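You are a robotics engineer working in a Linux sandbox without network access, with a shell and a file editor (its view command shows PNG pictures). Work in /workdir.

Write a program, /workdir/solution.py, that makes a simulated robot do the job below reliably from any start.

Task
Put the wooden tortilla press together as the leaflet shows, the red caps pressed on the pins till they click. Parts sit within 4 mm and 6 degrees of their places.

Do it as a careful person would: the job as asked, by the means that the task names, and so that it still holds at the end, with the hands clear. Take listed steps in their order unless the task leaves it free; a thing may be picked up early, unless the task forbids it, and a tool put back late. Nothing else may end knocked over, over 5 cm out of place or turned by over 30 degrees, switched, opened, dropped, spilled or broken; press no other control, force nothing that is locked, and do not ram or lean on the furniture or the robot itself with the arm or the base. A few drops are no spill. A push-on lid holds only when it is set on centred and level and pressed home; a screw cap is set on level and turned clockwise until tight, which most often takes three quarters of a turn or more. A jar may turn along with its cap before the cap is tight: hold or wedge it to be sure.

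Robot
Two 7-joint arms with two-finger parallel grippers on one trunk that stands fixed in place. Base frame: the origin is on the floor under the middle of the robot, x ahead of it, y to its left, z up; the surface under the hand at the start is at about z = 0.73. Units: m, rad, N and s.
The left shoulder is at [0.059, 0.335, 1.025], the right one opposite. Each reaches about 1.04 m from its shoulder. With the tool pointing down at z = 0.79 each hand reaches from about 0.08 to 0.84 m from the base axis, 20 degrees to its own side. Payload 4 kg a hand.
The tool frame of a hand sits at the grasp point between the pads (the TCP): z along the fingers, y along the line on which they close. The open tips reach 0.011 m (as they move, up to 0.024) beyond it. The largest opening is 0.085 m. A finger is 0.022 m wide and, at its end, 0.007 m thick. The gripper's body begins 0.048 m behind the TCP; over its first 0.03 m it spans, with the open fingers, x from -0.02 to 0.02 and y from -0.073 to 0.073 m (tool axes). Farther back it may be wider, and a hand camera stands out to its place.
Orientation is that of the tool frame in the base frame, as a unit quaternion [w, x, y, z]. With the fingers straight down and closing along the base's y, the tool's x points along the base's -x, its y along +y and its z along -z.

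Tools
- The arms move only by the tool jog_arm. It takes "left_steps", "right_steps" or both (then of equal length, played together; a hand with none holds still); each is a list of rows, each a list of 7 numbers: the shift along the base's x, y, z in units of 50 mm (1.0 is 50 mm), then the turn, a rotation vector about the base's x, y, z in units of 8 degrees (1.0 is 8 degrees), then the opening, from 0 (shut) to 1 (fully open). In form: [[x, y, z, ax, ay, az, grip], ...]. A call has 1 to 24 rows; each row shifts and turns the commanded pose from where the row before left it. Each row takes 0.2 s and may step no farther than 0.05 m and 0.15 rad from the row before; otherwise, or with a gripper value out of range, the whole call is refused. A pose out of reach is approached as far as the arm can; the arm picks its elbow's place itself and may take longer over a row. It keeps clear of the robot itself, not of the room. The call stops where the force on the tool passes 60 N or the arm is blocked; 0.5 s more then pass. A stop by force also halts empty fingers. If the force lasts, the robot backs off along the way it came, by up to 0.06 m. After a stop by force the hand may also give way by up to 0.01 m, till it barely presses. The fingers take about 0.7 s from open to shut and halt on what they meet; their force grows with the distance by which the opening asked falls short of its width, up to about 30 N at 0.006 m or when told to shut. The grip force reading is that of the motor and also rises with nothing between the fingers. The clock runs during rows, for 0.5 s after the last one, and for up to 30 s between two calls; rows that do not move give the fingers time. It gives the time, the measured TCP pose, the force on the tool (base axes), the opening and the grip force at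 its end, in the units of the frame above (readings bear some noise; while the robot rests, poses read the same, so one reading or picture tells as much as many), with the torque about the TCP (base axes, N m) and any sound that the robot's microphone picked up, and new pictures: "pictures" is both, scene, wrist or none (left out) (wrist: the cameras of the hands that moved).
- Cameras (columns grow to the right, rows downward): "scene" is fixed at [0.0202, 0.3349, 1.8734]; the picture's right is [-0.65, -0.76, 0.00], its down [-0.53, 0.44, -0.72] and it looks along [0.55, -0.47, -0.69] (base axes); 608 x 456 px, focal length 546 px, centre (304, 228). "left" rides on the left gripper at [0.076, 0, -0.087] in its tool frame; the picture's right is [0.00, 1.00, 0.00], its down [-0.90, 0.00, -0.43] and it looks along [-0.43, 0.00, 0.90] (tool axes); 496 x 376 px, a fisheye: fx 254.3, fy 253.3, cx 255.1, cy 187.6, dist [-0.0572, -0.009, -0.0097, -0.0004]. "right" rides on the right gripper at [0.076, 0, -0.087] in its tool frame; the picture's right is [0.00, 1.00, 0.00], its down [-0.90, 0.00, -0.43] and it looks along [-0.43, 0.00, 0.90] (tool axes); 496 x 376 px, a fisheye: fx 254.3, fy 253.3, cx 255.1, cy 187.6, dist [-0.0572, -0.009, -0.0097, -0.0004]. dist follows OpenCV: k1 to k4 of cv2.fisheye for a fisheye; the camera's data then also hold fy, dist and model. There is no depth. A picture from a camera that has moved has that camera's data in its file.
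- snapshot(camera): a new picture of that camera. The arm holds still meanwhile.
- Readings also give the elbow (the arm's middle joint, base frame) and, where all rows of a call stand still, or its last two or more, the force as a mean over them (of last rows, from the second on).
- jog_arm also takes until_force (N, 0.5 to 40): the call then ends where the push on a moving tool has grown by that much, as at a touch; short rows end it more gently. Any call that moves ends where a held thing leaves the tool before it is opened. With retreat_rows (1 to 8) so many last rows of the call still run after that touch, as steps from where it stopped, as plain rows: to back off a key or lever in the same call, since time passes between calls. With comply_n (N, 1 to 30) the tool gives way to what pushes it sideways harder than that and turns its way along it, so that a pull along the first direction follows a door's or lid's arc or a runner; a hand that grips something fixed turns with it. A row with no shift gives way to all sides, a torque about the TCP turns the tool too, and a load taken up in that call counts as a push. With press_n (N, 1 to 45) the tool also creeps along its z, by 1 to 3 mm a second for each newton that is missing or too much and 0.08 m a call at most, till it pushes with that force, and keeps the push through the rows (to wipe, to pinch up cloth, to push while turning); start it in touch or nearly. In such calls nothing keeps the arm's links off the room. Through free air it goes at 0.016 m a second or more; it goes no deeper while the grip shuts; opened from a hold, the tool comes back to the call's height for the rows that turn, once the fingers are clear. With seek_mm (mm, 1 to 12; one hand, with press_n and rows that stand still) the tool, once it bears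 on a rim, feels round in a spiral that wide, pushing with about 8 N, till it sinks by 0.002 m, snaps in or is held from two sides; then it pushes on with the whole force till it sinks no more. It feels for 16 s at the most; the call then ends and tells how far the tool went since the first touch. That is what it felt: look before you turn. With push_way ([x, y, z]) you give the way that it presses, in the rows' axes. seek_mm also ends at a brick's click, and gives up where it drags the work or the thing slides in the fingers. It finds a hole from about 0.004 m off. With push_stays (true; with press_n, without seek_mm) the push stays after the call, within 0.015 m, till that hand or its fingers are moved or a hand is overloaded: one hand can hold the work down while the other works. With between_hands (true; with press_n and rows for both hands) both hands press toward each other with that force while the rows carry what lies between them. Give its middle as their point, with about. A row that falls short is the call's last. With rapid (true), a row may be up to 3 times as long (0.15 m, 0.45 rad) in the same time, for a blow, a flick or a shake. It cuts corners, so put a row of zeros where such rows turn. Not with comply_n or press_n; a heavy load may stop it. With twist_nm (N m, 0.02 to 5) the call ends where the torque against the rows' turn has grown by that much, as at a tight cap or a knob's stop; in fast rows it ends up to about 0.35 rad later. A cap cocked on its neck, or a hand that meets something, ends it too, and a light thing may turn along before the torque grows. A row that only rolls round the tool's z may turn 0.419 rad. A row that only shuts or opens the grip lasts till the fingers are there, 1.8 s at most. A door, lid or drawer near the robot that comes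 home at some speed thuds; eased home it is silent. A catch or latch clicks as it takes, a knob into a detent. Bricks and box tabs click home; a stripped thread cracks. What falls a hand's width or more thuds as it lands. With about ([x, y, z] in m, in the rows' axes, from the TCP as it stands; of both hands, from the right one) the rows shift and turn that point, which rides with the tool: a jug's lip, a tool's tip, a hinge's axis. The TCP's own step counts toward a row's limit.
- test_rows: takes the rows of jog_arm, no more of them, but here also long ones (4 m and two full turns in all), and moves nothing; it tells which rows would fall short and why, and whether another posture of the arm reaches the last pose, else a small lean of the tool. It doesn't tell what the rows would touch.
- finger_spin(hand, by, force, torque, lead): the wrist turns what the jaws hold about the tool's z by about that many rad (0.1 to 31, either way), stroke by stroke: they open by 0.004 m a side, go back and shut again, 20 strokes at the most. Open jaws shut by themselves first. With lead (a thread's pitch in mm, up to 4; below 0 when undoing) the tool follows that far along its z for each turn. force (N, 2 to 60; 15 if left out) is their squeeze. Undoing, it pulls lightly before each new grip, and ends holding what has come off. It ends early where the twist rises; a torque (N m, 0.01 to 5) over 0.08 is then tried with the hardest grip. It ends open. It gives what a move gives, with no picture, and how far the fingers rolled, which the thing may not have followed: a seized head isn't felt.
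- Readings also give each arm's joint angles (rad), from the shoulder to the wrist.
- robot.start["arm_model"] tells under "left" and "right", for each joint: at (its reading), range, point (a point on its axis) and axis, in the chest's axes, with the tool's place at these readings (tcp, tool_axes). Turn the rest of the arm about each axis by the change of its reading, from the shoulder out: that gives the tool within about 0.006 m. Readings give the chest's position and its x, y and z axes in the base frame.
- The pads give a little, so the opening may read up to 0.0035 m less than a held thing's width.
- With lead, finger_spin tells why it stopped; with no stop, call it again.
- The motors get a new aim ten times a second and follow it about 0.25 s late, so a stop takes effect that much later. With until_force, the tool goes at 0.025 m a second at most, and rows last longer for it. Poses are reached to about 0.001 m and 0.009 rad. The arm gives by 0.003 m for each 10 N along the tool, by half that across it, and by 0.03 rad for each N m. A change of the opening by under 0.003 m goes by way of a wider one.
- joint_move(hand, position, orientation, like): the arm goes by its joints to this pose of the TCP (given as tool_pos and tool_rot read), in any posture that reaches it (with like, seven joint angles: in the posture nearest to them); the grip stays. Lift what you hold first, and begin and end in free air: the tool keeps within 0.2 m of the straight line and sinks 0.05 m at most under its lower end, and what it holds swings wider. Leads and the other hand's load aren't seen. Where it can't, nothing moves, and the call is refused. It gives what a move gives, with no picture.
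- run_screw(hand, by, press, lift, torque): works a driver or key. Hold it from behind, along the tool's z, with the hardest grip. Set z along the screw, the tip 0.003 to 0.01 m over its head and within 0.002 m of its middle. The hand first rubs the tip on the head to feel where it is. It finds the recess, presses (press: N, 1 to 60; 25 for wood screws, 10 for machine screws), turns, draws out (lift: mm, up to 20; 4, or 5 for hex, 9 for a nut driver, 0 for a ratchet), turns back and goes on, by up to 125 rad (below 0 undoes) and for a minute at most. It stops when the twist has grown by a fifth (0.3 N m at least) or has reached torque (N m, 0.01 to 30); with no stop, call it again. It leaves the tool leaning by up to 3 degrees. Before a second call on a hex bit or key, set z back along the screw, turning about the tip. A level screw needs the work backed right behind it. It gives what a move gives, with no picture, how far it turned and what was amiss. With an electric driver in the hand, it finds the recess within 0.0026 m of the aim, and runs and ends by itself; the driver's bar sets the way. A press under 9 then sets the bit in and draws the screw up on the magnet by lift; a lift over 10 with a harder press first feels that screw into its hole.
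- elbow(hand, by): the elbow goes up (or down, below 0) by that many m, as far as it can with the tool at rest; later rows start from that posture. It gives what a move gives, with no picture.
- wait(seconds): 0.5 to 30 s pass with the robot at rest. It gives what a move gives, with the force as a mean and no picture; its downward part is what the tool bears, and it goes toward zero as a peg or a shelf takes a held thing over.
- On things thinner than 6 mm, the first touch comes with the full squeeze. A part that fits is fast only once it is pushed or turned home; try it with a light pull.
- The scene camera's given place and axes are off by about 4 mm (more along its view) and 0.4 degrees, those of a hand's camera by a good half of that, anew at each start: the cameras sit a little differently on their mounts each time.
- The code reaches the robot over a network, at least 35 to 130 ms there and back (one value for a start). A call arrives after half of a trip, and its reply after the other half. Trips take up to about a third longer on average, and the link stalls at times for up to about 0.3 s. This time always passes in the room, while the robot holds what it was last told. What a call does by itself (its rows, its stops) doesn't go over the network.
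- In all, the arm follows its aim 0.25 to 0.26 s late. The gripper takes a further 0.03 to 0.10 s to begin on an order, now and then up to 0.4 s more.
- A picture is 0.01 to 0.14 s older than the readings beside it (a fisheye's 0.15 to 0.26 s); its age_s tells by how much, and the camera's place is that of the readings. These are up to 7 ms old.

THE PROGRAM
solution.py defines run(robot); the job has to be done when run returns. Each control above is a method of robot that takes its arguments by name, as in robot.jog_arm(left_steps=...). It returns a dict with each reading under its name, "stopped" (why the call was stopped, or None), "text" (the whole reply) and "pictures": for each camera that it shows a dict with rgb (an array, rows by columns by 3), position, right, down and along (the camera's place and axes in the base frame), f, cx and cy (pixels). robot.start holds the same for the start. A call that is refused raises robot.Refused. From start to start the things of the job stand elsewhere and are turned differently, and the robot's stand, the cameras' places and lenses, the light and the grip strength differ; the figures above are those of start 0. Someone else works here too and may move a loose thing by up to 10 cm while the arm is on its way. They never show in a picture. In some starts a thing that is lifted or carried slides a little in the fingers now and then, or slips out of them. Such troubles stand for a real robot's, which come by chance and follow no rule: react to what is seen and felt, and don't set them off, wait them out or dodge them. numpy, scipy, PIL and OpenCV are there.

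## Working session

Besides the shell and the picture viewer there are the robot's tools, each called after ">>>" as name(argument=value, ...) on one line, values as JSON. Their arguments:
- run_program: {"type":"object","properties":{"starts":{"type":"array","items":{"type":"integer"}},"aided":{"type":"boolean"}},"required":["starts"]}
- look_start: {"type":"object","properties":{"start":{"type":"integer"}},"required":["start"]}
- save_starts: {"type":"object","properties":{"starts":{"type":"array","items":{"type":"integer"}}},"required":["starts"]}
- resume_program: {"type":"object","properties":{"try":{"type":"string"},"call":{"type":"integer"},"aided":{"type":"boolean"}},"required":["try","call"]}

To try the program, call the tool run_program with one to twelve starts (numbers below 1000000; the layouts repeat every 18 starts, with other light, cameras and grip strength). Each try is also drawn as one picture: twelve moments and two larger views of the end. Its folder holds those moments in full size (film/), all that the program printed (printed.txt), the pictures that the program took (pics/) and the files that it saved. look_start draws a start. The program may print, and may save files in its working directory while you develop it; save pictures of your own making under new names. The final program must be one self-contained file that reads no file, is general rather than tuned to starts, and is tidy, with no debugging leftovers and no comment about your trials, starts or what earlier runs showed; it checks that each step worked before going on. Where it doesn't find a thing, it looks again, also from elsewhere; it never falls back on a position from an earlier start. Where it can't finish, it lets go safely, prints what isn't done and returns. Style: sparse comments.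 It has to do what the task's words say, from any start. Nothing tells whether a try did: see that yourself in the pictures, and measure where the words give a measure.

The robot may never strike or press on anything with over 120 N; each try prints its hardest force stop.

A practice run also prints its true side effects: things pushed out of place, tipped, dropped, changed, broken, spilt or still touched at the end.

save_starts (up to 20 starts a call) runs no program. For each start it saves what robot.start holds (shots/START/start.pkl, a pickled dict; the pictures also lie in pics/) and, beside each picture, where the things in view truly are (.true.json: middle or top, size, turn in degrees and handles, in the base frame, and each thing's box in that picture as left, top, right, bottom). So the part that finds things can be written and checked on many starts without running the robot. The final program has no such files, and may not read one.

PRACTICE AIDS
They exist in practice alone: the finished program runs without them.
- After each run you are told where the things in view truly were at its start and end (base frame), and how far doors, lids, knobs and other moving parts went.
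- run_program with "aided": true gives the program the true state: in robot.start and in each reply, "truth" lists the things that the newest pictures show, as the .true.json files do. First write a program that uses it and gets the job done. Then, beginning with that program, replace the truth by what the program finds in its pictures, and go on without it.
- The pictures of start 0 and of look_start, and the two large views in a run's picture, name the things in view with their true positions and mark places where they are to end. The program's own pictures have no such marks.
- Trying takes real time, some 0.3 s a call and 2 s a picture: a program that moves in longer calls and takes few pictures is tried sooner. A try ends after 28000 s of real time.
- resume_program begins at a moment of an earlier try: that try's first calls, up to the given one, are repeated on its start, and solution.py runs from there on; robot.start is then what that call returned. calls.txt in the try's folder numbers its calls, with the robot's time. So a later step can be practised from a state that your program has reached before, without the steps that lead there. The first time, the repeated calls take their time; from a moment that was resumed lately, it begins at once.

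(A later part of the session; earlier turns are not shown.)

```bash
cd /workdir; cat src/c_arm.py src/d_job.py
```

```text
# ---------------------------------------------------------------- moving

UPPER, FORE, HAND = 420.8, 314.3, 309.5
DOWN = turn(X, 180)


def shoulder(hand):
    return np.array([60, 330 * SIDE[hand], 1025.0])


def posture(hand, T):
    """Joint angles, elbow and wrist that reach tool poses with the elbow up; nan where they are too far."""
    top, wrist = shoulder(hand), T[..., :3, 3] - HAND * T[..., :3, 2]
    span = norm(wrist - top, axis=-1, keepdims=True)
    span = np.where((250 < span) & (span < UPPER + FORE), span, np.nan)
    way = (wrist - top) / span
    along = (UPPER ** 2 + span ** 2 - FORE ** 2) / (2 * span)
    elbow = top + along * way + np.sqrt(UPPER ** 2 - along ** 2) * unit(Z - way * way[..., 2:])
    x, y, z = np.moveaxis([(elbow - top) / UPPER, (wrist - elbow) / FORE, T[..., :3, 2], -T[..., :3, 0]], -1, 0)
    q = []
    for k in range(3):
        a = np.arctan2(y[k], x[k]) if k else np.arctan2(way[..., 1], way[..., 0])
        x, y = x * np.cos(a) + y * np.sin(a), y * np.cos(a) - x * np.sin(a)
        b = np.arctan2(x[k], z[k])
        x, z = x * np.cos(b) - z * np.sin(b), x * np.sin(b) + z * np.cos(b)
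        q += [a, b]
    return np.stack(q + [np.arctan2(y[3], x[3])], -1), elbow, wrist


def strain(hand, T):
    """How awkward tool poses are; infinite where the arm cannot work."""
    elbow, twisted, wrist, roll = np.moveaxis(np.abs(posture(hand, T)[0][..., 3:]), -1, 0)
    lean = np.degrees(np.arccos(np.clip(-T[..., 2, 2], -1, 1)))
    cost = 2 * np.maximum(0.8 - elbow, 0) + np.maximum(roll - 2.4, 0) + np.maximum(0.7 - wrist, 0) + (lean / 45) ** 2
    fine = (0.4 < elbow) & (elbow < 2.3) & (0.35 < wrist) & (wrist < 1.92) & (roll < 2.85) & (twisted < 1.9) & (lean < 68)
    return np.where(fine, cost, np.inf)


@lru_cache(None)
def hand_balls(width):
    """The hand with its camera and wrist as rows of (x, y, z, radius) in the tool frame."""
    solids = gripper(width).solids
    groups = ((Shape(solids[0:6:3]), 5, 0), (Shape(solids[1:6:3]), 10, 1), (Shape(solids[2:6:3] + solids[6:]), 22, 3))
    balls = [np.c_[P, np.full(len(P), r)] for shape, step, r in groups for P in shape.skins(step)]
    return np.concatenate(balls + [[(0, 0, -z, 48) for z in range(120, 340, 30)], [(72, 0, -105, 32), (55, 0, -140, 38)]])


def arm_shape(hand, T, width, elbow=None):
    wrist = T[:3, 3] - HAND * T[:3, 2]
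    elbow = posture(hand, T)[1] if elbow is None else elbow
    bulk = Shape([rod(-90 * Z, -360 * Z, 58), box(30, 110, -35, 35, -175, -80)])
    return (gripper(width) + bulk).at(T) + Shape([rod(shoulder(hand), elbow, 65), rod(elbow, wrist, 62)])


def between(A, B, long_way=False):
    """The poses from A to B as a function of the share done, and the way's length in full rows."""
    def parts(T):
        axis = np.cross(-Z, T[:3, 2])
        lean = unit(axis) * angle(-Z, T[:3, 2])
        x = T[:3, 0] @ twist(np.r_[0, 0, 0, lean])[:3, :3]
        return np.r_[T[:3, 3], lean[:2], np.degrees(np.arctan2(x[1], x[0]))]

    a = parts(A)
    d = parts(B) - a
    d[5] = (d[5] + 180) % 360 - 180
    d[5] -= 360 * np.sign(d[5]) * long_way

    def pose_at(s):
        v = a + s * d
        return twist(np.r_[v[:5], 0]) @ turn(Z, v[5]) @ DOWN

    return pose_at, max(norm(d[:3]) / 45, norm(d[3:]) / 6.5)


class Arms:
    def __init__(self, robot):
        self.robot, self.now, self.heard = robot, robot.start, ''
        self.aim = {h: self.pose(h) for h in SIDE}
        self.grip = {h: min(self.width(h), 85) for h in SIDE}
        self.load = dict.fromkeys(SIDE)
        self.nominal = {h: inv(self.pose(h)) @ self.camera(robot.start['pictures'][h]) for h in SIDE}
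        self.mounts = dict(self.nominal)

    @staticmethod
    def camera(picture):
        R = np.array([picture['right'], picture['down'], picture['along']]).T
        return frame(1000 * np.array(picture['position']), Rotation.from_matrix(R).as_matrix())

    def pose(self, hand):
        w, x, y, z = self.now[hand + '_tool_rot']
        return frame(1000 * np.array(self.now[hand + '_tool_pos']), Rotation.from_quat([x, y, z, w]).as_matrix())

    def width(self, hand):
        return int(np.clip(round(1000 * self.now[hand + '_grip_width']), 0, 85))

    def force(self, hand):
        return np.array(self.now[hand + '_wrist_force'])

    def clicked(self):
        return 'snap' in self.heard or 'click' in self.heard

    def roll(self, hand):
        return SIDE[hand] * self.now[hand + '_joint angles'][6]

    def elbow(self, hand):
        return 1000 * np.array(self.now[hand + '_elbow'])

    def shape(self, hand):
        return arm_shape(hand, self.pose(hand), self.width(hand), self.elbow(hand))

    def view(self, hand, picture=None):
        picture = picture or self.robot.snapshot(camera=hand)['pictures'][hand]
        fingers = gripper(self.width(hand)).at(self.pose(hand)) + self.shape(OTHER[hand])
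        return View(picture, hand, self.pose(hand), self.mounts, fingers)

    def jog(self, hand, rows, **options):
        """Runs rows and returns why they were stopped, if they were."""
        try:
            self.now = self.robot.jog_arm(**{hand + '_steps': [[*map(float, row), self.grip[hand] / 85] for row in rows]},
                                          pictures='none', **options)
        except self.robot.Refused as why:
            raise Trouble(f'a move was refused: {why}')
        self.heard += ' '.join(line for line in self.now['text'].split('\n') if line.startswith('heard'))
        stopped = self.now['stopped'] or ''
        self.aim[hand] = self.pose(hand)
        if self.load[hand] and ('left the tool' in stopped or self.width(hand) < self.load[hand] - 5):
            self.load[hand] = None
            raise Trouble('it slipped out of the fingers')
        return stopped

    def play(self, hand, poses, touch=None, trim=0.6, lag=10):
        """Goes through up to 24 poses. True if a touch of that many newtons ended the move."""
        rows = [np.r_[(B - A)[:3, 3] / 50, untwist(B @ inv(A))[3:] / 8] for A, B in zip([self.aim[hand]] + poses, poses)]
        stopped = self.jog(hand, rows, **({'until_force': touch} if touch else {}))
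        if touch and 'as much as was asked' in stopped:
            return True
        error = untwist(inv(poses[-1]) @ self.pose(hand))
        if stopped or norm(error[:3]) > lag or norm(error[3:]) > 4:
            raise Trouble(f'the {hand} arm was held up: {stopped}')
        # The arm sags a little under a load; going on from near the measured pose makes up for it.
        self.aim[hand] = poses[-1] @ twist(error * trim)
        return False

    def feel(self, hand, way, force, width=4):
        """Presses lightly along a way and feels round for the opening. True if it went on into it."""
        start = self.pose(hand)
        self.jog(hand, np.zeros((3, 6)), press_n=force, seek_mm=width, push_way=way.tolist())
        return (self.pose(hand) - start)[:3, 3] @ way > 5

    def set_grip(self, hand, width):
        self.grip[hand], self.load[hand] = width, None
        self.play(hand, [self.aim[hand]] * 3, trim=0)

    def glide(self, hand, goal, long_way=False):
        """A smooth move in free air. The elbow drifts as the joints turn, so it is put back up on the way."""
        pose_at, length = between(self.aim[hand], goal, long_way)
        shares = np.linspace(0, 1, 41)
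        q = np.unwrap(posture(hand, np.array([pose_at(s) for s in shares]))[0][:, [0, 4]], axis=0)
        effort = np.r_[0, np.cumsum(np.fmax(np.abs(np.diff(q, axis=0)).max(1) / 0.6, length / 13 / 40))]
        cuts = np.interp(np.linspace(0, effort[-1], int(effort[-1]) + 2), effort, shares)
        for a, b in zip(cuts, cuts[1:]):
            s = np.linspace(0, 1, int(1.5 * length * (b - a)) + 4)[1:]
            self.play(hand, [pose_at(a + (b - a) * t) for t in s * s * (3 - 2 * s)])
            drift = self.elbow(hand) - posture(hand, self.pose(hand))[1]
            if norm(drift) > 55 or (self.elbow(hand)[1] > 340 and drift[1] > 20):
                self.now = self.robot.elbow(hand=hand, by=0.2)

    def settle(self, hand, goal):
        for _ in range(2):
            error = untwist(inv(goal) @ self.pose(hand))
            if norm(error[:3]) < 1.1 and norm(error[3:]) < 0.5:
                return
            self.glide(hand, goal)

    def creep(self, hand, goal, touch, pace=4):
        """A slow straight move, of so many mm a row, that ends at a touch."""
        pose_at, length = between(self.aim[hand], goal)
        rows = int(max(norm(goal[:3, 3] - self.aim[hand][:3, 3]) / pace, 2 * length)) + 1
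        for shares in np.array_split(np.linspace(0, 1, rows + 1)[1:], rows // 24 + 1):
            if self.play(hand, [pose_at(s) for s in shares], touch):
                return True
        return False


# ---------------------------------------------------------------- the work place

LOOK_FROM = {'base': 300, 'lid': 260, 'lever': 290, 'saddle': 200, 'pin': 200, 'cap': 190}
# Lines of sight in the tool frame: just over the fingers, and toward the picture's sides and top.
SIGHTS = unit(np.array([(0, -0.2, 1), (-0.75, -0.15, 1), (0.75, -0.15, 1), (0, -0.55, 1)])) @ CAMERA[:3, :3].T


def cradle(x0, x1, inner, outer, top):
    return [box(x0, x1, s * inner, s * outer, -20, top) for s in (-1, 1)] + [box(x0, x1, -inner, inner, -20, -inner)]


RESTS = {'cap': Shape(cradle(5, 19, 11.5, 15.5, -4)),
         'pin': Shape(cradle(-22.5, -17.5, 11.5, 15.5, -4) + cradle(4.5, 12.5, 4.5, 8.5, -1) + cradle(54, 62, 4.5, 8.5, -1))}


def kind_of(name):
    return name.split()[0]


def model_of(name):
    return MODELS[kind_of(name)]


def leeway(name, flat=False):
    """How far a fit may move a part; with flat, only as it would slide on what it lies on."""
    spin = np.degrees(8 / np.ptp(model_of(name).skin[:, 0]))
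    return (3, 3, 0.1, 0.03, 0.03, spin) if flat else (3, 3, 3, 0.7 * spin, 0.7 * spin, spin)


def upright(name, T):
    """The same pose, with the symmetric parts rolled so that their z is as far up as it can be."""
    if kind_of(name) in RESTS:
        y = unit(np.cross(Z + 1e-6 * X, T[:3, 0]))
        return frame(T[:3, 3], np.c_[T[:3, 0], y, np.cross(T[:3, 0], y)])
    return T @ turn(X, 180) if kind_of(name) in ('saddle', 'lever') and T[2, 2] < 0 else T


def convincing(fit):
    return (fit.count >= 20 and fit.edges > 0.55 and fit.worst > 0.45
            and (fit.score > 0.84 if fit.model.colour == 'steel' else fit.colour > 0.35))


class Bench:
    """Knows where the parts are, finds them again, and moves the hands among them."""

    def __init__(self, robot):
        self.arms = Arms(robot)
        self.at, self.joined, self.rests = {}, set(), []
        self.floor, self.bounds, self.area = 740.0, np.array([600, -200, 480.0]), None
        self.held = self.holder = self.hold = None
        self.dip, self.setbacks, self.holds = 0, 0, []

    def whim(self, size=None):
        """A random cost that grows with the setbacks at a step, so that a new go is not a repeat of the last."""
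        return rng.uniform(0, min(self.setbacks, 2), size)

    def middle(self, name):
        return apply(self.at[name], model_of(name).middle)

    def free(self, hand):
        return not (self.held and hand == self.holder)

    def follow(self):
        """The part held goes where its hand goes; hold is its pose in the tool frame."""
        if self.held:
            self.at[self.held] = self.arms.pose(self.holder) @ self.hold

    def parts(self, *without):
        self.follow()
        return sum((model_of(n).shape.at(T) for n, T in self.at.items() if n not in without), Shape())

    def obstacles(self, *without):
        return sum((RESTS[kind].at(T) for kind, T in self.rests), self.parts(*without))

    def riders(self, name):
        return self.joined if name == 'base' else {'saddle'} & self.joined if name == 'lid' else ()

    def note(self, name, T):
        for n in self.riders(name):
            self.at[n] = T @ inv(self.at[name]) @ self.at[n]
        self.at[name] = upright(name, T)

    def allow(self, name):
        """The hands keep near the parts: the leaflet, a wall and a counter stand round about."""
        P = apply(self.at[name], model_of(name).skin)
        far, right, left = self.bounds
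        self.bounds = np.array([max(far, self.middle(name)[0] + 105, P[:, 0].max() + 55),
                                min(right, P[:, 1].min() - 200), max(left, P[:, 1].max() + 100)])

    def room(self, hand, T, width, around, load=None, walls=True):
        """The least gap between the arm (and the points of its load) and what is around it."""
        _, elbow, wrist = posture(hand, T)
        if np.isnan(elbow[0]):
            return -np.inf
        balls = hand_balls(width)
        links = np.r_[np.linspace(elbow, shoulder(hand), 6)[:4], np.linspace(elbow, wrist, 6)[1:]]
        P = np.r_[links, apply(T, balls[:, :3] if load is None else np.r_[balls[:, :3], load])]
        r = np.zeros(len(P))
        r[:len(links) + len(balls)] = np.r_[np.full(len(links), 50), balls[:, 3]]
        far, right, left = self.bounds
        height = P[:, 2] - self.floor
        gap = np.min([height + self.dip, far + 0.45 * height + 3 * np.maximum(height - 270, 0) - P[:, 0] + 30,
                      P[:, 1] - right + 30 + 3 * np.maximum(height - 200, 0), left + 30 - P[:, 1]], 0)
        gap[0] = min(gap[0], left - 40 - elbow[1])
        return (np.minimum(gap if walls else 1e3, around.distances(P).min(1, initial=1e3)) - r).min()

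    def route(self, hand, goal, around, load, margin):
        """The lowest clear way to a pose, as a list of (pose, turn the long way)."""
        start, width = self.arms.aim[hand], self.arms.width(hand)
        ends = [min(margin, self.room(hand, T, width, around, load) - 2) for T in (start, goal)]

        def lifted(T, z, back):
            T = shift(max(z - T[2, 3], 0) * Z + back * unit((shoulder(hand) - T[:3, 3]) * (1, 1, 0))) @ T
            out = T[:3, 3] - HAND * T[:3, 2] - shoulder(hand)
            return shift(-unit(out) * max(norm(out) - 722, 0)) @ T

        def clear(legs, needs):
            ways = [between(A, B, long_way) for A, (B, long_way) in zip([start] + [T for T, _ in legs], legs)]
            paths = [np.array([pose_at(s) for s in np.linspace(0, 1, int(2 * length) + 4)]) for pose_at, length in ways]
            q = posture(hand, np.concatenate(paths))[0]
            rolls = np.abs(np.unwrap(np.r_[self.arms.roll(hand), q[:, 6]])[1:])
            return (np.abs(np.diff(q[:, :6], axis=0)).max() < 1.5 and q[:, 5].max() < 2
                    and q[:, 5].min() > min(0.25, q[0, 5] - 0.05)
                    and rolls[-1] < 3 and rolls.max() < max(3, rolls[0] + 0.05)
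                    and all(self.room(hand, T, width, around, load) >= need
                            for path, need in zip(paths, needs) for T in rng.permutation(path[1:-1])))

        if clear([(goal, False)], [min(ends) if between(start, goal)[1] < 1 else margin]):
            return [(goal, False)]
        low = min(start[2, 3], goal[2, 3])
        for stray, back, rise, long_way in itertools.product((0, 45), (0, 130, 260), (0, 20, 40, 65, 95, 130, 180, 250), (False, True)):
            up, down = (lifted(shift(*rng.normal(0, stray, 2), 0) @ T, low + rise, back) for T in (start, goal))
            legs = [(up, False), (down, long_way), (goal, False)]
            if clear(legs, (ends[0], margin, ends[1])):
                return legs
        return None

    def apart(self, hand, T, width):
        return self.room(hand, T, width, self.arms.shape(OTHER[hand]), walls=False)

    def way(self, hand, goal, alone=False):
        if self.free(hand):
            around, load, margin = self.obstacles(), None, 22
        else:
            around, load, margin = self.obstacles(self.held), apply(self.hold, model_of(self.held).skin), 12
        if alone:
            return self.route(hand, goal, around, load, margin)
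        if self.apart(hand, goal, self.arms.width(hand)) > 15:
            return self.route(hand, goal, around + self.arms.shape(OTHER[hand]), load, margin)
        return None

    def travel(self, hand, goal, first=True):
        """Goes round everything to a pose; the way down among the parts ends at a touch."""
        legs = self.way(hand, goal)
        if legs is None and first and self.free(OTHER[hand]) and self.way(hand, goal, alone=True):
            self.park(OTHER[hand], first=False)
            legs = self.way(hand, goal)
        if legs is None:
            raise NoWay(f'the {hand} hand has no clear way')
        for T, long_way in legs:
            drop = self.arms.aim[hand][2, 3] - T[2, 3]
            if T is goal and len(legs) > 1 and drop > 5 and T[2, 3] < self.floor + 170:
                if self.arms.creep(hand, T, 10):
                    raise Trouble('something is in the way')
            elif between(self.arms.aim[hand], T, long_way)[1] > 0.04:
                self.arms.glide(hand, T, long_way)

    def park(self, hand, first=True):
        options = [shift(300, 350 * SIDE[hand], 1070) @ turn(Z, a) @ DOWN for a in range(-120, 121, 30)]
        self.travel(hand, min(options, key=lambda T: angle(T[:3, 0], self.arms.aim[hand][:3, 0])), first)

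    def make_room(self, hand, poses, width):
        if min(self.apart(hand, T, width) for T in poses) < 20:
            self.park(OTHER[hand])

    def face(self, points, distance, hands=SIDE, wish=None, screen=Shape(), keep_off=Shape(), sights=SIGHTS[:1], hidden=1):
        """Takes a free hand's camera to where it sees the points best; wish(ways to the eye, poses) adds costs."""
        leans = [np.zeros(3)] + [a * turn(Z, b)[:3, 0] for a in (18, 36, 52) for b in range(0, 360, 45)]
        turns = np.array([twist(np.r_[0, 0, 0, lean]) @ turn(Z, a) @ DOWN for lean in leans for a in range(0, 360, 30)])
        options = []
        for hand, farther, sight in itertools.product(filter(self.free, hands), (1, 1.3, 1.7), sights):
            poses, backs = turns.copy(), -turns[:, :3, :3] @ sight
            poses[:, :3, 3] = points.mean(0) + farther * distance * backs - turns[:, :3, :3] @ CAMERA[:3, 3]
            roll = np.abs(posture(hand, poses)[0][:, 6] - self.arms.roll(hand))
            costs = (0.5 * strain(hand, poses) + 0.25 * roll + 3 * (farther - 1) + self.whim(len(poses))
                     + norm(poses[:, :3, 3] - self.arms.aim[hand][:3, 3], axis=1) / 600 + (wish(backs, poses) if wish else 0))
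            options += [(c, hand, T) for c, T in zip(costs, poses) if c < np.inf]
        options.sort(key=lambda o: -o[0])
        around, ranked = self.obstacles() + keep_off + (self.arms.shape(self.holder) if self.held else Shape()), []
        for _ in range(12):
            while options and not (ranked and ranked[0][0] < options[-1][0]):
                cost, hand, T = options.pop()
                if self.room(hand, T, self.arms.width(hand), around) > 28:
                    if (share := screen.hides(points, apply(T, CAMERA[:3, 3])).mean()) <= hidden:
                        ranked = sorted(ranked + [(cost + 6 * share, hand, T)], key=lambda o: o[0])
            if not ranked:
                break
            _, hand, T = ranked.pop(0)
            with suppress(NoWay):
                if between(self.arms.aim[hand], T)[1] > 0.25:
                    self.travel(hand, T)
                return hand
        raise NoWay('no camera can get a view')

    def look_round(self, points, distance, screen=Shape(), axis=None):
        """Two views of the points from clearly different sides, the first about along the axis if one is given."""
        def along(backs, _):
            return 0 if axis is None else 8 * np.maximum(0.6 - np.abs(backs @ axis), 0)

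        def aside(backs, _):
            return np.maximum(50 - angle(backs, first.eye - points.mean(0)), 0) / 12 + 0.3 * backs @ jitter

        jitter = unit(rng.normal(size=3))
        first = self.arms.view(self.face(points, distance, screen=screen, wish=along))
        return [first, self.arms.view(self.face(points, distance, screen=screen, wish=aside))]

    def look_at(self, name):
        T = self.at[name]
        return self.look_round(apply(T, model_of(name).filling[:24]), LOOK_FROM[kind_of(name)],
                               self.parts(name, *self.riders(name)), T[:3, 0] if kind_of(name) == 'cap' else None)

    def fit(self, name, views, T=None, flat=False):
        T = self.at[name] if T is None else T
        others = self.parts(name, *self.riders(name))
        for n in self.riders(name):
            others += model_of(n).shape.at(T @ inv(self.at[name]) @ self.at[n])
        fit = Fit(model_of(name), T, views, others, leeway(name, flat))
        log('fit', name, fit, flat)  #D
        return fit

    def can_lie(self, name, T):
        """Whether a part could rest there: inside no other part, and on the table or on one of them."""
        model, others = model_of(name), self.parts(name, *self.riders(name))
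        skin = apply(T, model.skin)
        height = skin[:, 2].min() - self.floor
        return ((others.distances(apply(T, model.filling)).min(1, initial=1e3) < -2).mean() < 0.25 and height > -15
                and (height < 15 or others.distances(skin).min(initial=1e3) < 5))

    def search(self, name, views, near=None, rise=0):
        """The likeliest pose of a part anywhere in the views, or near a place; else None."""
        known = [(model_of(n), T) for n, T in self.at.items() if n != name and n not in self.riders(name)]
        far = 900 if name == 'base' else max(self.bounds[0], self.middle('base')[0] + 200)

        def within(P):
            ok = ((P[:, :2] > (280, -480)) & (P[:, :2] < (far, 660))).all(1)
            return ok if near is None else ok & (norm(P[:, :2] - near[:2], axis=1) < 200)

        poses = [T for up in {0, rise} for T in guesses(kind_of(name), views, known, self.floor, within, up, 'lid' not in self.joined)]
        fits = [f for f in (self.fit(name, views, T) for T in poses) if f.count >= 20 and self.can_lie(name, f.pose)]
        if not fits:
            return None
        best = max(fits, key=lambda f: f.score)
        best = max(best, self.fit(name, views, best.pose), key=lambda f: f.score)
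        log('search', name, best, len(fits))  #D
        return best.pose if best.score > (0.77 if kind_of(name) == 'pin' else 0.65) and best.colour > 0.35 else None

    def scan(self, name):
        """Pairs of views of the table, patch by patch; pins are looked for by the caps first."""
        caps = [self.middle(n)[:2] for n in self.at if kind_of(n) == 'cap' and n not in self.joined]
        first = [np.mean(caps, 0) + (80, 0)] if caps and kind_of(name) == 'pin' else []
        patches = [(600, -180), (600, 60), (600, 320), (430, -220), (430, 250), (720, -260), (720, 250), (400, 0)]
        for x, y in first + patches:
            place = np.array([min(x, self.bounds[0] - 60), y, self.floor])
            try:
                yield self.look_round(place[None], 290), place
            except Trouble:
                continue

    def accept(self, name, T, views):
        """Notes a pose that close views have confirmed; a pin or cap at the height of its rest lies level in it."""
        kind = kind_of(name)
        self.note(name, mouth_first(T, views) if kind == 'cap' else T)
        T, middle = self.at[name], self.middle(name)
        if kind in RESTS and abs(middle[2] - self.floor - 20) < 3.5 and abs(T[2, 0]) < 0.16:
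            T = (shift(*middle[:2], self.floor + 20) @ turn(Z, np.degrees(np.arctan2(T[1, 0], T[0, 0])))
                 @ shift(-model_of(name).middle))
            self.note(name, self.fit(name, views, T, flat=True).pose)
            self.rests = [r for r in self.rests if norm(r[1][:3, 3] - T[:3, 3]) > 35] + [(kind, self.at[name])]
        self.allow(name)
        log('located', name, self.at[name])  #D

    def confirm(self, name):
        """Looks at a part where it is thought to be and, failing that, round about."""
        rise = 0 if name == 'base' else 90
        for _ in range(3):
            views = self.look_at(name)
            fit = self.fit(name, views)
            if convincing(fit) and min(fit.each) > 0.35 and self.can_lie(name, fit.pose):
                self.accept(name, fit.pose, views)
                return True
            T = self.search(name, views, self.middle(name), rise)
            if T is None:
                place = np.r_[self.middle(name)[:2], self.floor]
                T = self.search(name, self.look_round(place[None], 340), place, rise)
            if T is None:
                return False
            self.note(name, T)
        return False

    def locate(self, name):
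        """Finds a part's pose from two fresh views, searching the whole table if need be."""
        if name in self.at and self.confirm(name):
            return
        for views, place in self.scan(name):
            T = self.search(name, views, place, 0 if name == 'base' else 60)
            if T is not None:
                self.note(name, T)
                if self.confirm(name):
                    return
        if name != 'base':
            self.at.pop(name, None)
        raise Trouble(f'the {kind_of(name)} is nowhere to be seen')

    def track(self, name, views):
        """Follows a part that may have slid a little."""
        fit = self.fit(name, views, flat=True)
        log('TRACK', name, self, len(views))  #D
        if fit.edges > 0.45 and fit.worst > 0.34:
            self.note(name, fit.pose)
        elif kind_of(name) != 'pin' or fit.colour < 0.82 or fit.worst < 0.22 or norm(fit.drift[:2]) > 4:
            raise Trouble(f'the {kind_of(name)} is not where it was')
        return fit

    def circle(self, hand, side):
        """A slanting view of the base with the camera on the given side of the hand."""
        out = turn(Z, side)[:3, 0]
        return self.arms.view(self.face(self.middle('base')[None], 300, [hand], lambda backs, poses: (
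            angle(poses[:, :3, 0] * (1, 1, 0), out) / 25 + angle(backs, Z + 0.7 * out) / 15)))

    def survey(self):
        """Finds the base, calibrates both cameras on it, and gets a first idea of the other parts."""
        arms = self.arms
        first = [arms.view(h, arms.robot.start['pictures'][h]) for h in SIDE]
        for views in itertools.chain([first], (seen for seen, _ in self.scan('base'))):
            T = self.search('base', views)
            if T is not None:
                break
        else:
            raise Trouble('the base is nowhere to be seen')
        self.note('base', T)
        self.allow('base')
        for _ in range(3):
            views = [self.circle(h, a) for h in SIDE for a in -SIDE[h] * np.array([160, 80, 0, -80])]
            T = self.search('base', views[-3:], self.middle('base'))
            if T is not None:
                self.note('base', T)
            self.note('base', calibrate(views, self.at['base'], Shape(), arms.mounts, arms.nominal))
            fit = self.fit('base', views)
            log('mounts', {h: untwist(inv(CAMERA) @ arms.mounts[h]).round(2).tolist() for h in SIDE})  #D
            if fit.edges > 0.6 and sorted(fit.each)[1] > 0.5:
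                break
            arms.mounts.update(arms.nominal)
        else:
            raise Trouble('the cameras do not agree on the base')
        self.floor = float(self.at['base'][2, 3])
        for name in ('lid', 'lever', 'saddle', 'cap 1', 'cap 2'):
            T = self.search(name, (first + views)[::2])
            if T is not None:
                self.note(name, T)
                self.allow(name)
        heights = [self.at[n][2, 3] - LYING[n][0][1] for n in ('base', 'lid', 'saddle') if n in self.at]
        self.floor = float(np.median(heights))
        middles = np.array([self.middle(n) for n in self.at])
        self.area = np.median(middles[:, 0]), middles[:, 1].min(), middles[:, 1].max()
        log('floor', self.floor, self.bounds)  #D
```

```bash
cd /workdir; cat src/e_run.py
```

```text
# ---------------------------------------------------------------- planning

STEPS = ('lid', 'pin 1', 'cap 1', 'saddle', 'lever', 'pin 2', 'cap 2')
SEATS = {'lid': shift(0.2, 0, 28.1), 'saddle': shift(15, 0, 43), 'lever': shift(TALL) @ turn(Y, 0.5),
         **{f'{kind} {i}': shift(hinge + y * Y) @ turn(Z, -90)
            for i, hinge in ((1, LOW), (2, TALL)) for kind, y in (('pin', 30.3), ('cap', -31))}}
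# The way out of its seat, how far out a part meets its mate, and the point of it that does.
ENTRY = {'lid': (Z, 33, (114.7, 0, 17.1)), 'saddle': (Z, 10, (0, 0, -10)), 'lever': (Z, 33, (0, 0, 0)),
         'pin': (-X, 76, (73, 0, 0)), 'cap': (X, 15, (0, 0, 0))}
ROLLS = np.array([turn(X, a) for a in range(0, 360, 5)])
SYMMETRIES = {'lid': ROLLS[:1], 'lever': ROLLS[::36], 'pin': ROLLS, 'cap': ROLLS,
              'saddle': np.array([np.eye(4)] + [turn(axis, 180) for axis in (X, Y, Z)])}
PIN_GAPS = (6, 10, 14, 18, 22)
BEHIND_PIN = 38
Grasp = namedtuple('Grasp', 'cost tool width')
Plan = namedtuple('Plan', 'cost hand grasp pick roll backing')


def fingers_at(x, z, pitch, side):
    """The tool whose fingertips' middle is at (x, 0, z), leaning toward x, its camera turned from x by side."""
    return shift(x, 0, z) @ turn(Y, pitch) @ turn(Z, side) @ DOWN @ shift(0, 0, -TIP)


@lru_cache(None)
def grasps(kind, anywhere=False):
    """Ways to hold a part, in its own frame; with anywhere, also those that only do for shifting it."""
    found = []
    for pitch, side in itertools.product(range(-70, 71, 10), (0, 180)):
        s, c = np.sin(np.radians(pitch)), np.cos(np.radians(pitch))
        corner, cost = 11 * abs(s), (pitch / 45) ** 2
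        if kind == 'lid' and abs(pitch) <= 30:
            found.append(Grasp(2 * cost + side / 250, fingers_at(9 - 12 * s, 21.5 + corner, pitch, side), 27))
        elif kind == 'lever' and abs(pitch) <= 40:
            found += [Grasp(cost + (180 - side) / 250 + abs(x - 112) / 25, fingers_at(x - 10 * s, corner - 9, pitch, side), 27)
                      for x in (112, 97, 127, 82, 142) + (62, 42, 22, 180, 210, 235) * (anywhere and pitch % 20 == 0)]
        elif kind == 'saddle':
            tool = fingers_at(-7 * s, corner - 7, pitch, side)
            found += [Grasp(cost, tool, 27), Grasp(cost + 0.5, turn(Z, 90) @ tool, 55)]
        elif kind == 'pin' and abs(pitch) <= 40:
            found += [Grasp(cost + side / 200 + extra, fingers_at(x - 10 * s, corner - depth, pitch, side), 21)
                      for x, depth, extra in ((-4, 13, 0), (-4, 8, 0.3), (-8, 7.5, 0.4))]
        elif kind == 'cap':
            found += [Grasp(((pitch - 25) / 40) ** 2 + side / 600 + extra, fingers_at(18, z, pitch, side), 21)
                      for z, extra in ((corner - 8, 0), (3.5 * s / c - 2.4, 0.2))]
    return found


def backed(tool, by=45):
    return tool @ shift(0, 0, -by)


def carriers(name):
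    return ('base', 'lid') if name == 'saddle' else ('base',)


def pin_of(cap):
    return cap.replace('cap', 'pin')


class Planner(Bench):
    """Chooses hands and grasps that have reach and room at both ends of a move."""

    def seat(self, name, out=0):
        return self.at[carriers(name)[-1]] @ SEATS[name] @ shift(out * ENTRY[kind_of(name)][0])

    def misfit(self, name):
        """How far a part's joint is out along its way in and beside that way, and how far the part is turned."""
        kind = kind_of(name)
        out, _, joint = ENTRY[kind]
        self.follow()
        turns = inv(self.seat(name)) @ self.at[name] @ SYMMETRIES[kind]
        T = turns[np.trace(turns, axis1=1, axis2=2).argmax()]
        error = apply(T, np.array(joint)) - joint
        turned = angle(T[:3, 0], X) if kind in RESTS else norm(untwist(T)[3:])
        log('misfit', name, error, untwist(T)[3:])  #D
        return error @ out, norm(np.cross(error, out)), turned

    def opening(self, hand, name, T, tool, width, gaps=(20, 13, 9)):
        """How wide the fingers can open round a part of that width at T; None if they have no room there."""
        around = self.obstacles(name)
        part = around + model_of(name).shape.at(T)
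        if strain(hand, np.array([backed(tool), shift(25 * Z) @ tool])).max() < np.inf:
            if self.room(hand, tool, width, around) > 0.3:
                rooms = [min(4, *(self.room(hand, backed(tool, by), width + gap, part) for by in (0, 8, 20, 45))) for gap in gaps]
                if max(rooms) > 1.2:
                    return width + gaps[np.argmax(rooms)]
        return None

    def reach(self, hand, name, T, grasp, test):
        """The easiest symmetry of a part at T that passes a test, with its strain."""
        rolls = SYMMETRIES[kind_of(name)]
        costs = strain(hand, T @ rolls @ grasp.tool)
        for k in np.argsort(costs)[:9]:
            if costs[k] < np.inf and test(rolls[k]):
                return costs[k], rolls[k]
        return np.inf, None

    def can_pick(self, hand, name, T, grasp):
        return self.reach(hand, name, T, grasp, lambda S: self.opening(hand, name, T, T @ S @ grasp.tool, grasp.width))

    def stop(self, hand, name, tool, width):
        """How near to its seat the fingers can take a part and how wide they can open there, or None."""
        for gap in PIN_GAPS if kind_of(name) == 'pin' else (0,):
            T = self.seat(name, gap)
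            if self.room(hand, T @ tool, width, self.parts(name)) > (2.5 if kind_of(name) == 'pin' else 0.3):
                if opening := self.opening(hand, name, T, T @ tool, width, (14, 7)):
                    return gap, opening
        return None

    def sweep(self, hand, name, tool):
        """The room that the arm and a part take on the last of the way into the seat."""
        kind = kind_of(name)
        poses = [self.seat(name, out) for out in (15 * (kind == 'pin'), ENTRY[kind][1] + 15)]
        return sum((arm_shape(hand, T @ tool, 35) + MODELS[kind].shape.at(T) for T in poses), Shape())

    def backing(self, hand, pin, keep_off):
        """The strain and the pose, in the pin's frame, of shut fingers that bear on its head."""
        tools = (ROLLS[:, None] @ [shift(-23.7 * X) @ turn(Y, -lean) @ fingers_at(-edge, -1.5, 0, side)
                                   for lean in (15, 25, 35, 50)
                                   for side, edge in ((0, 11), (90, 7), (180, 11), (270, 7))]).reshape(-1, 4, 4)
        home, back = self.seat(pin), self.seat(pin, BEHIND_PIN)
        costs = np.maximum(strain(hand, home @ tools), strain(hand, backed(back @ tools)))
        costs += 0.5 * np.abs(tools[:, 0, 1]) + 0.3 * (tools[:, 0, 0] > 0.5)
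        for k in np.argsort(costs)[:200]:
            if (costs[k] < np.inf and self.room(hand, home @ tools[k], 0, keep_off, walls=False) > 25
                    and all(self.room(hand, T @ tools[k], 0, self.obstacles(pin)) > 4 for T in (home, back))):
                return costs[k], tools[k]
        return np.inf, None

    def ending(self, hand, name, grasp):
        """The plan that fits a part held that way, or None."""
        entry = self.seat(name, ENTRY[kind_of(name)][1] + 16)
        cost, roll = self.reach(hand, name, self.seat(name), grasp, lambda S: (
            strain(hand, entry @ S @ grasp.tool) < np.inf and self.stop(hand, name, S @ grasp.tool, grasp.width)))
        effort, backing = 0, None
        if kind_of(name) == 'cap' and cost < np.inf:
            effort, backing = self.backing(OTHER[hand], pin_of(name), self.sweep(hand, name, roll @ grasp.tool))
        cost += grasp.cost + 0.5 * effort
        return Plan(cost, hand, grasp, None, roll, backing) if cost < np.inf else None

    def plans(self, name, start=None):
        """Plans that fit a part, the easiest first; with a start, those that can also pick it up there."""
        kind, options, found = kind_of(name), [], []
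        ends = [self.seat(name)] + ([] if start is None else [start])
        for hand, grasp in itertools.product(SIDE, grasps(kind)):
            grasp = grasp._replace(cost=grasp.cost + self.whim())
            options.append((grasp.cost + sum(strain(hand, T @ SYMMETRIES[kind] @ grasp.tool).min() for T in ends), hand, grasp))
        for least, hand, grasp in sorted(options, key=lambda o: o[0]):
            if least == np.inf or least > min((p.cost for p in found), default=np.inf) + 1.5 * (start is None):
                break
            cost, pick = (0, None) if start is None else self.can_pick(hand, name, start, grasp)
            if cost < np.inf and (plan := self.ending(hand, name, grasp)):
                found.append(plan._replace(cost=plan.cost + cost, pick=pick))
        return sorted(found, key=lambda p: p.cost)

    def spots(self, name):
        """Poses in which a part could be laid down on the free board, among the others."""
        kind, model = kind_of(name), model_of(name)
        tilt, height = LYING[kind][1 if kind in ('lever', 'pin', 'cap') else 0]
        x, right, left = self.area
        poses = np.array([shift(x + dx, y, self.floor + height) @ turn(Z, a) @ tilt @ shift(-model.middle[0] * X)
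                          for dx in range(-90, 91, 30) for y in np.arange(right, left, 30) for a in range(0, 360, 30)])
        around, points = self.obstacles(name), model.filling[:20]
        return np.array([T for T in poses if around.distances(apply(T, points)).min() > 22]).reshape(-1, 4, 4)

    def relay(self, name):
        """A plan that lays a part down where it is easier to fit from, and that spot; None if there is none."""
        kind, spots = kind_of(name), self.spots(name)
        turned = spots[:, None] @ SYMMETRIES[kind][::3 if kind in RESTS else 1]
        later = [p.cost + strain(p.hand, turned @ p.grasp.tool).min(1) for p in self.plans(name)]
        later = np.min(later + [np.full(len(spots), np.inf)], 0) + norm(spots[:, :3, 3] - self.at[name][:3, 3], axis=1) / 400
        options = []
        for hand, grasp in itertools.product(SIDE, grasps(kind, True)):
            cost, pick = self.can_pick(hand, name, self.at[name], grasp)
            if cost < np.inf:
                costs = grasp.cost + cost + later + strain(hand, turned @ grasp.tool).min(1)
                options += [(Plan(costs[k], hand, grasp, pick, None, None), spots[k]) for k in np.argsort(costs)[:8]]
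        for plan, spot in sorted(options, key=lambda o: o[0].cost)[:60]:
            if plan.cost < np.inf and self.can_pick(plan.hand, name, spot, plan.grasp)[0] < np.inf and self.plans(name, spot):
                return plan, spot
        return None
```

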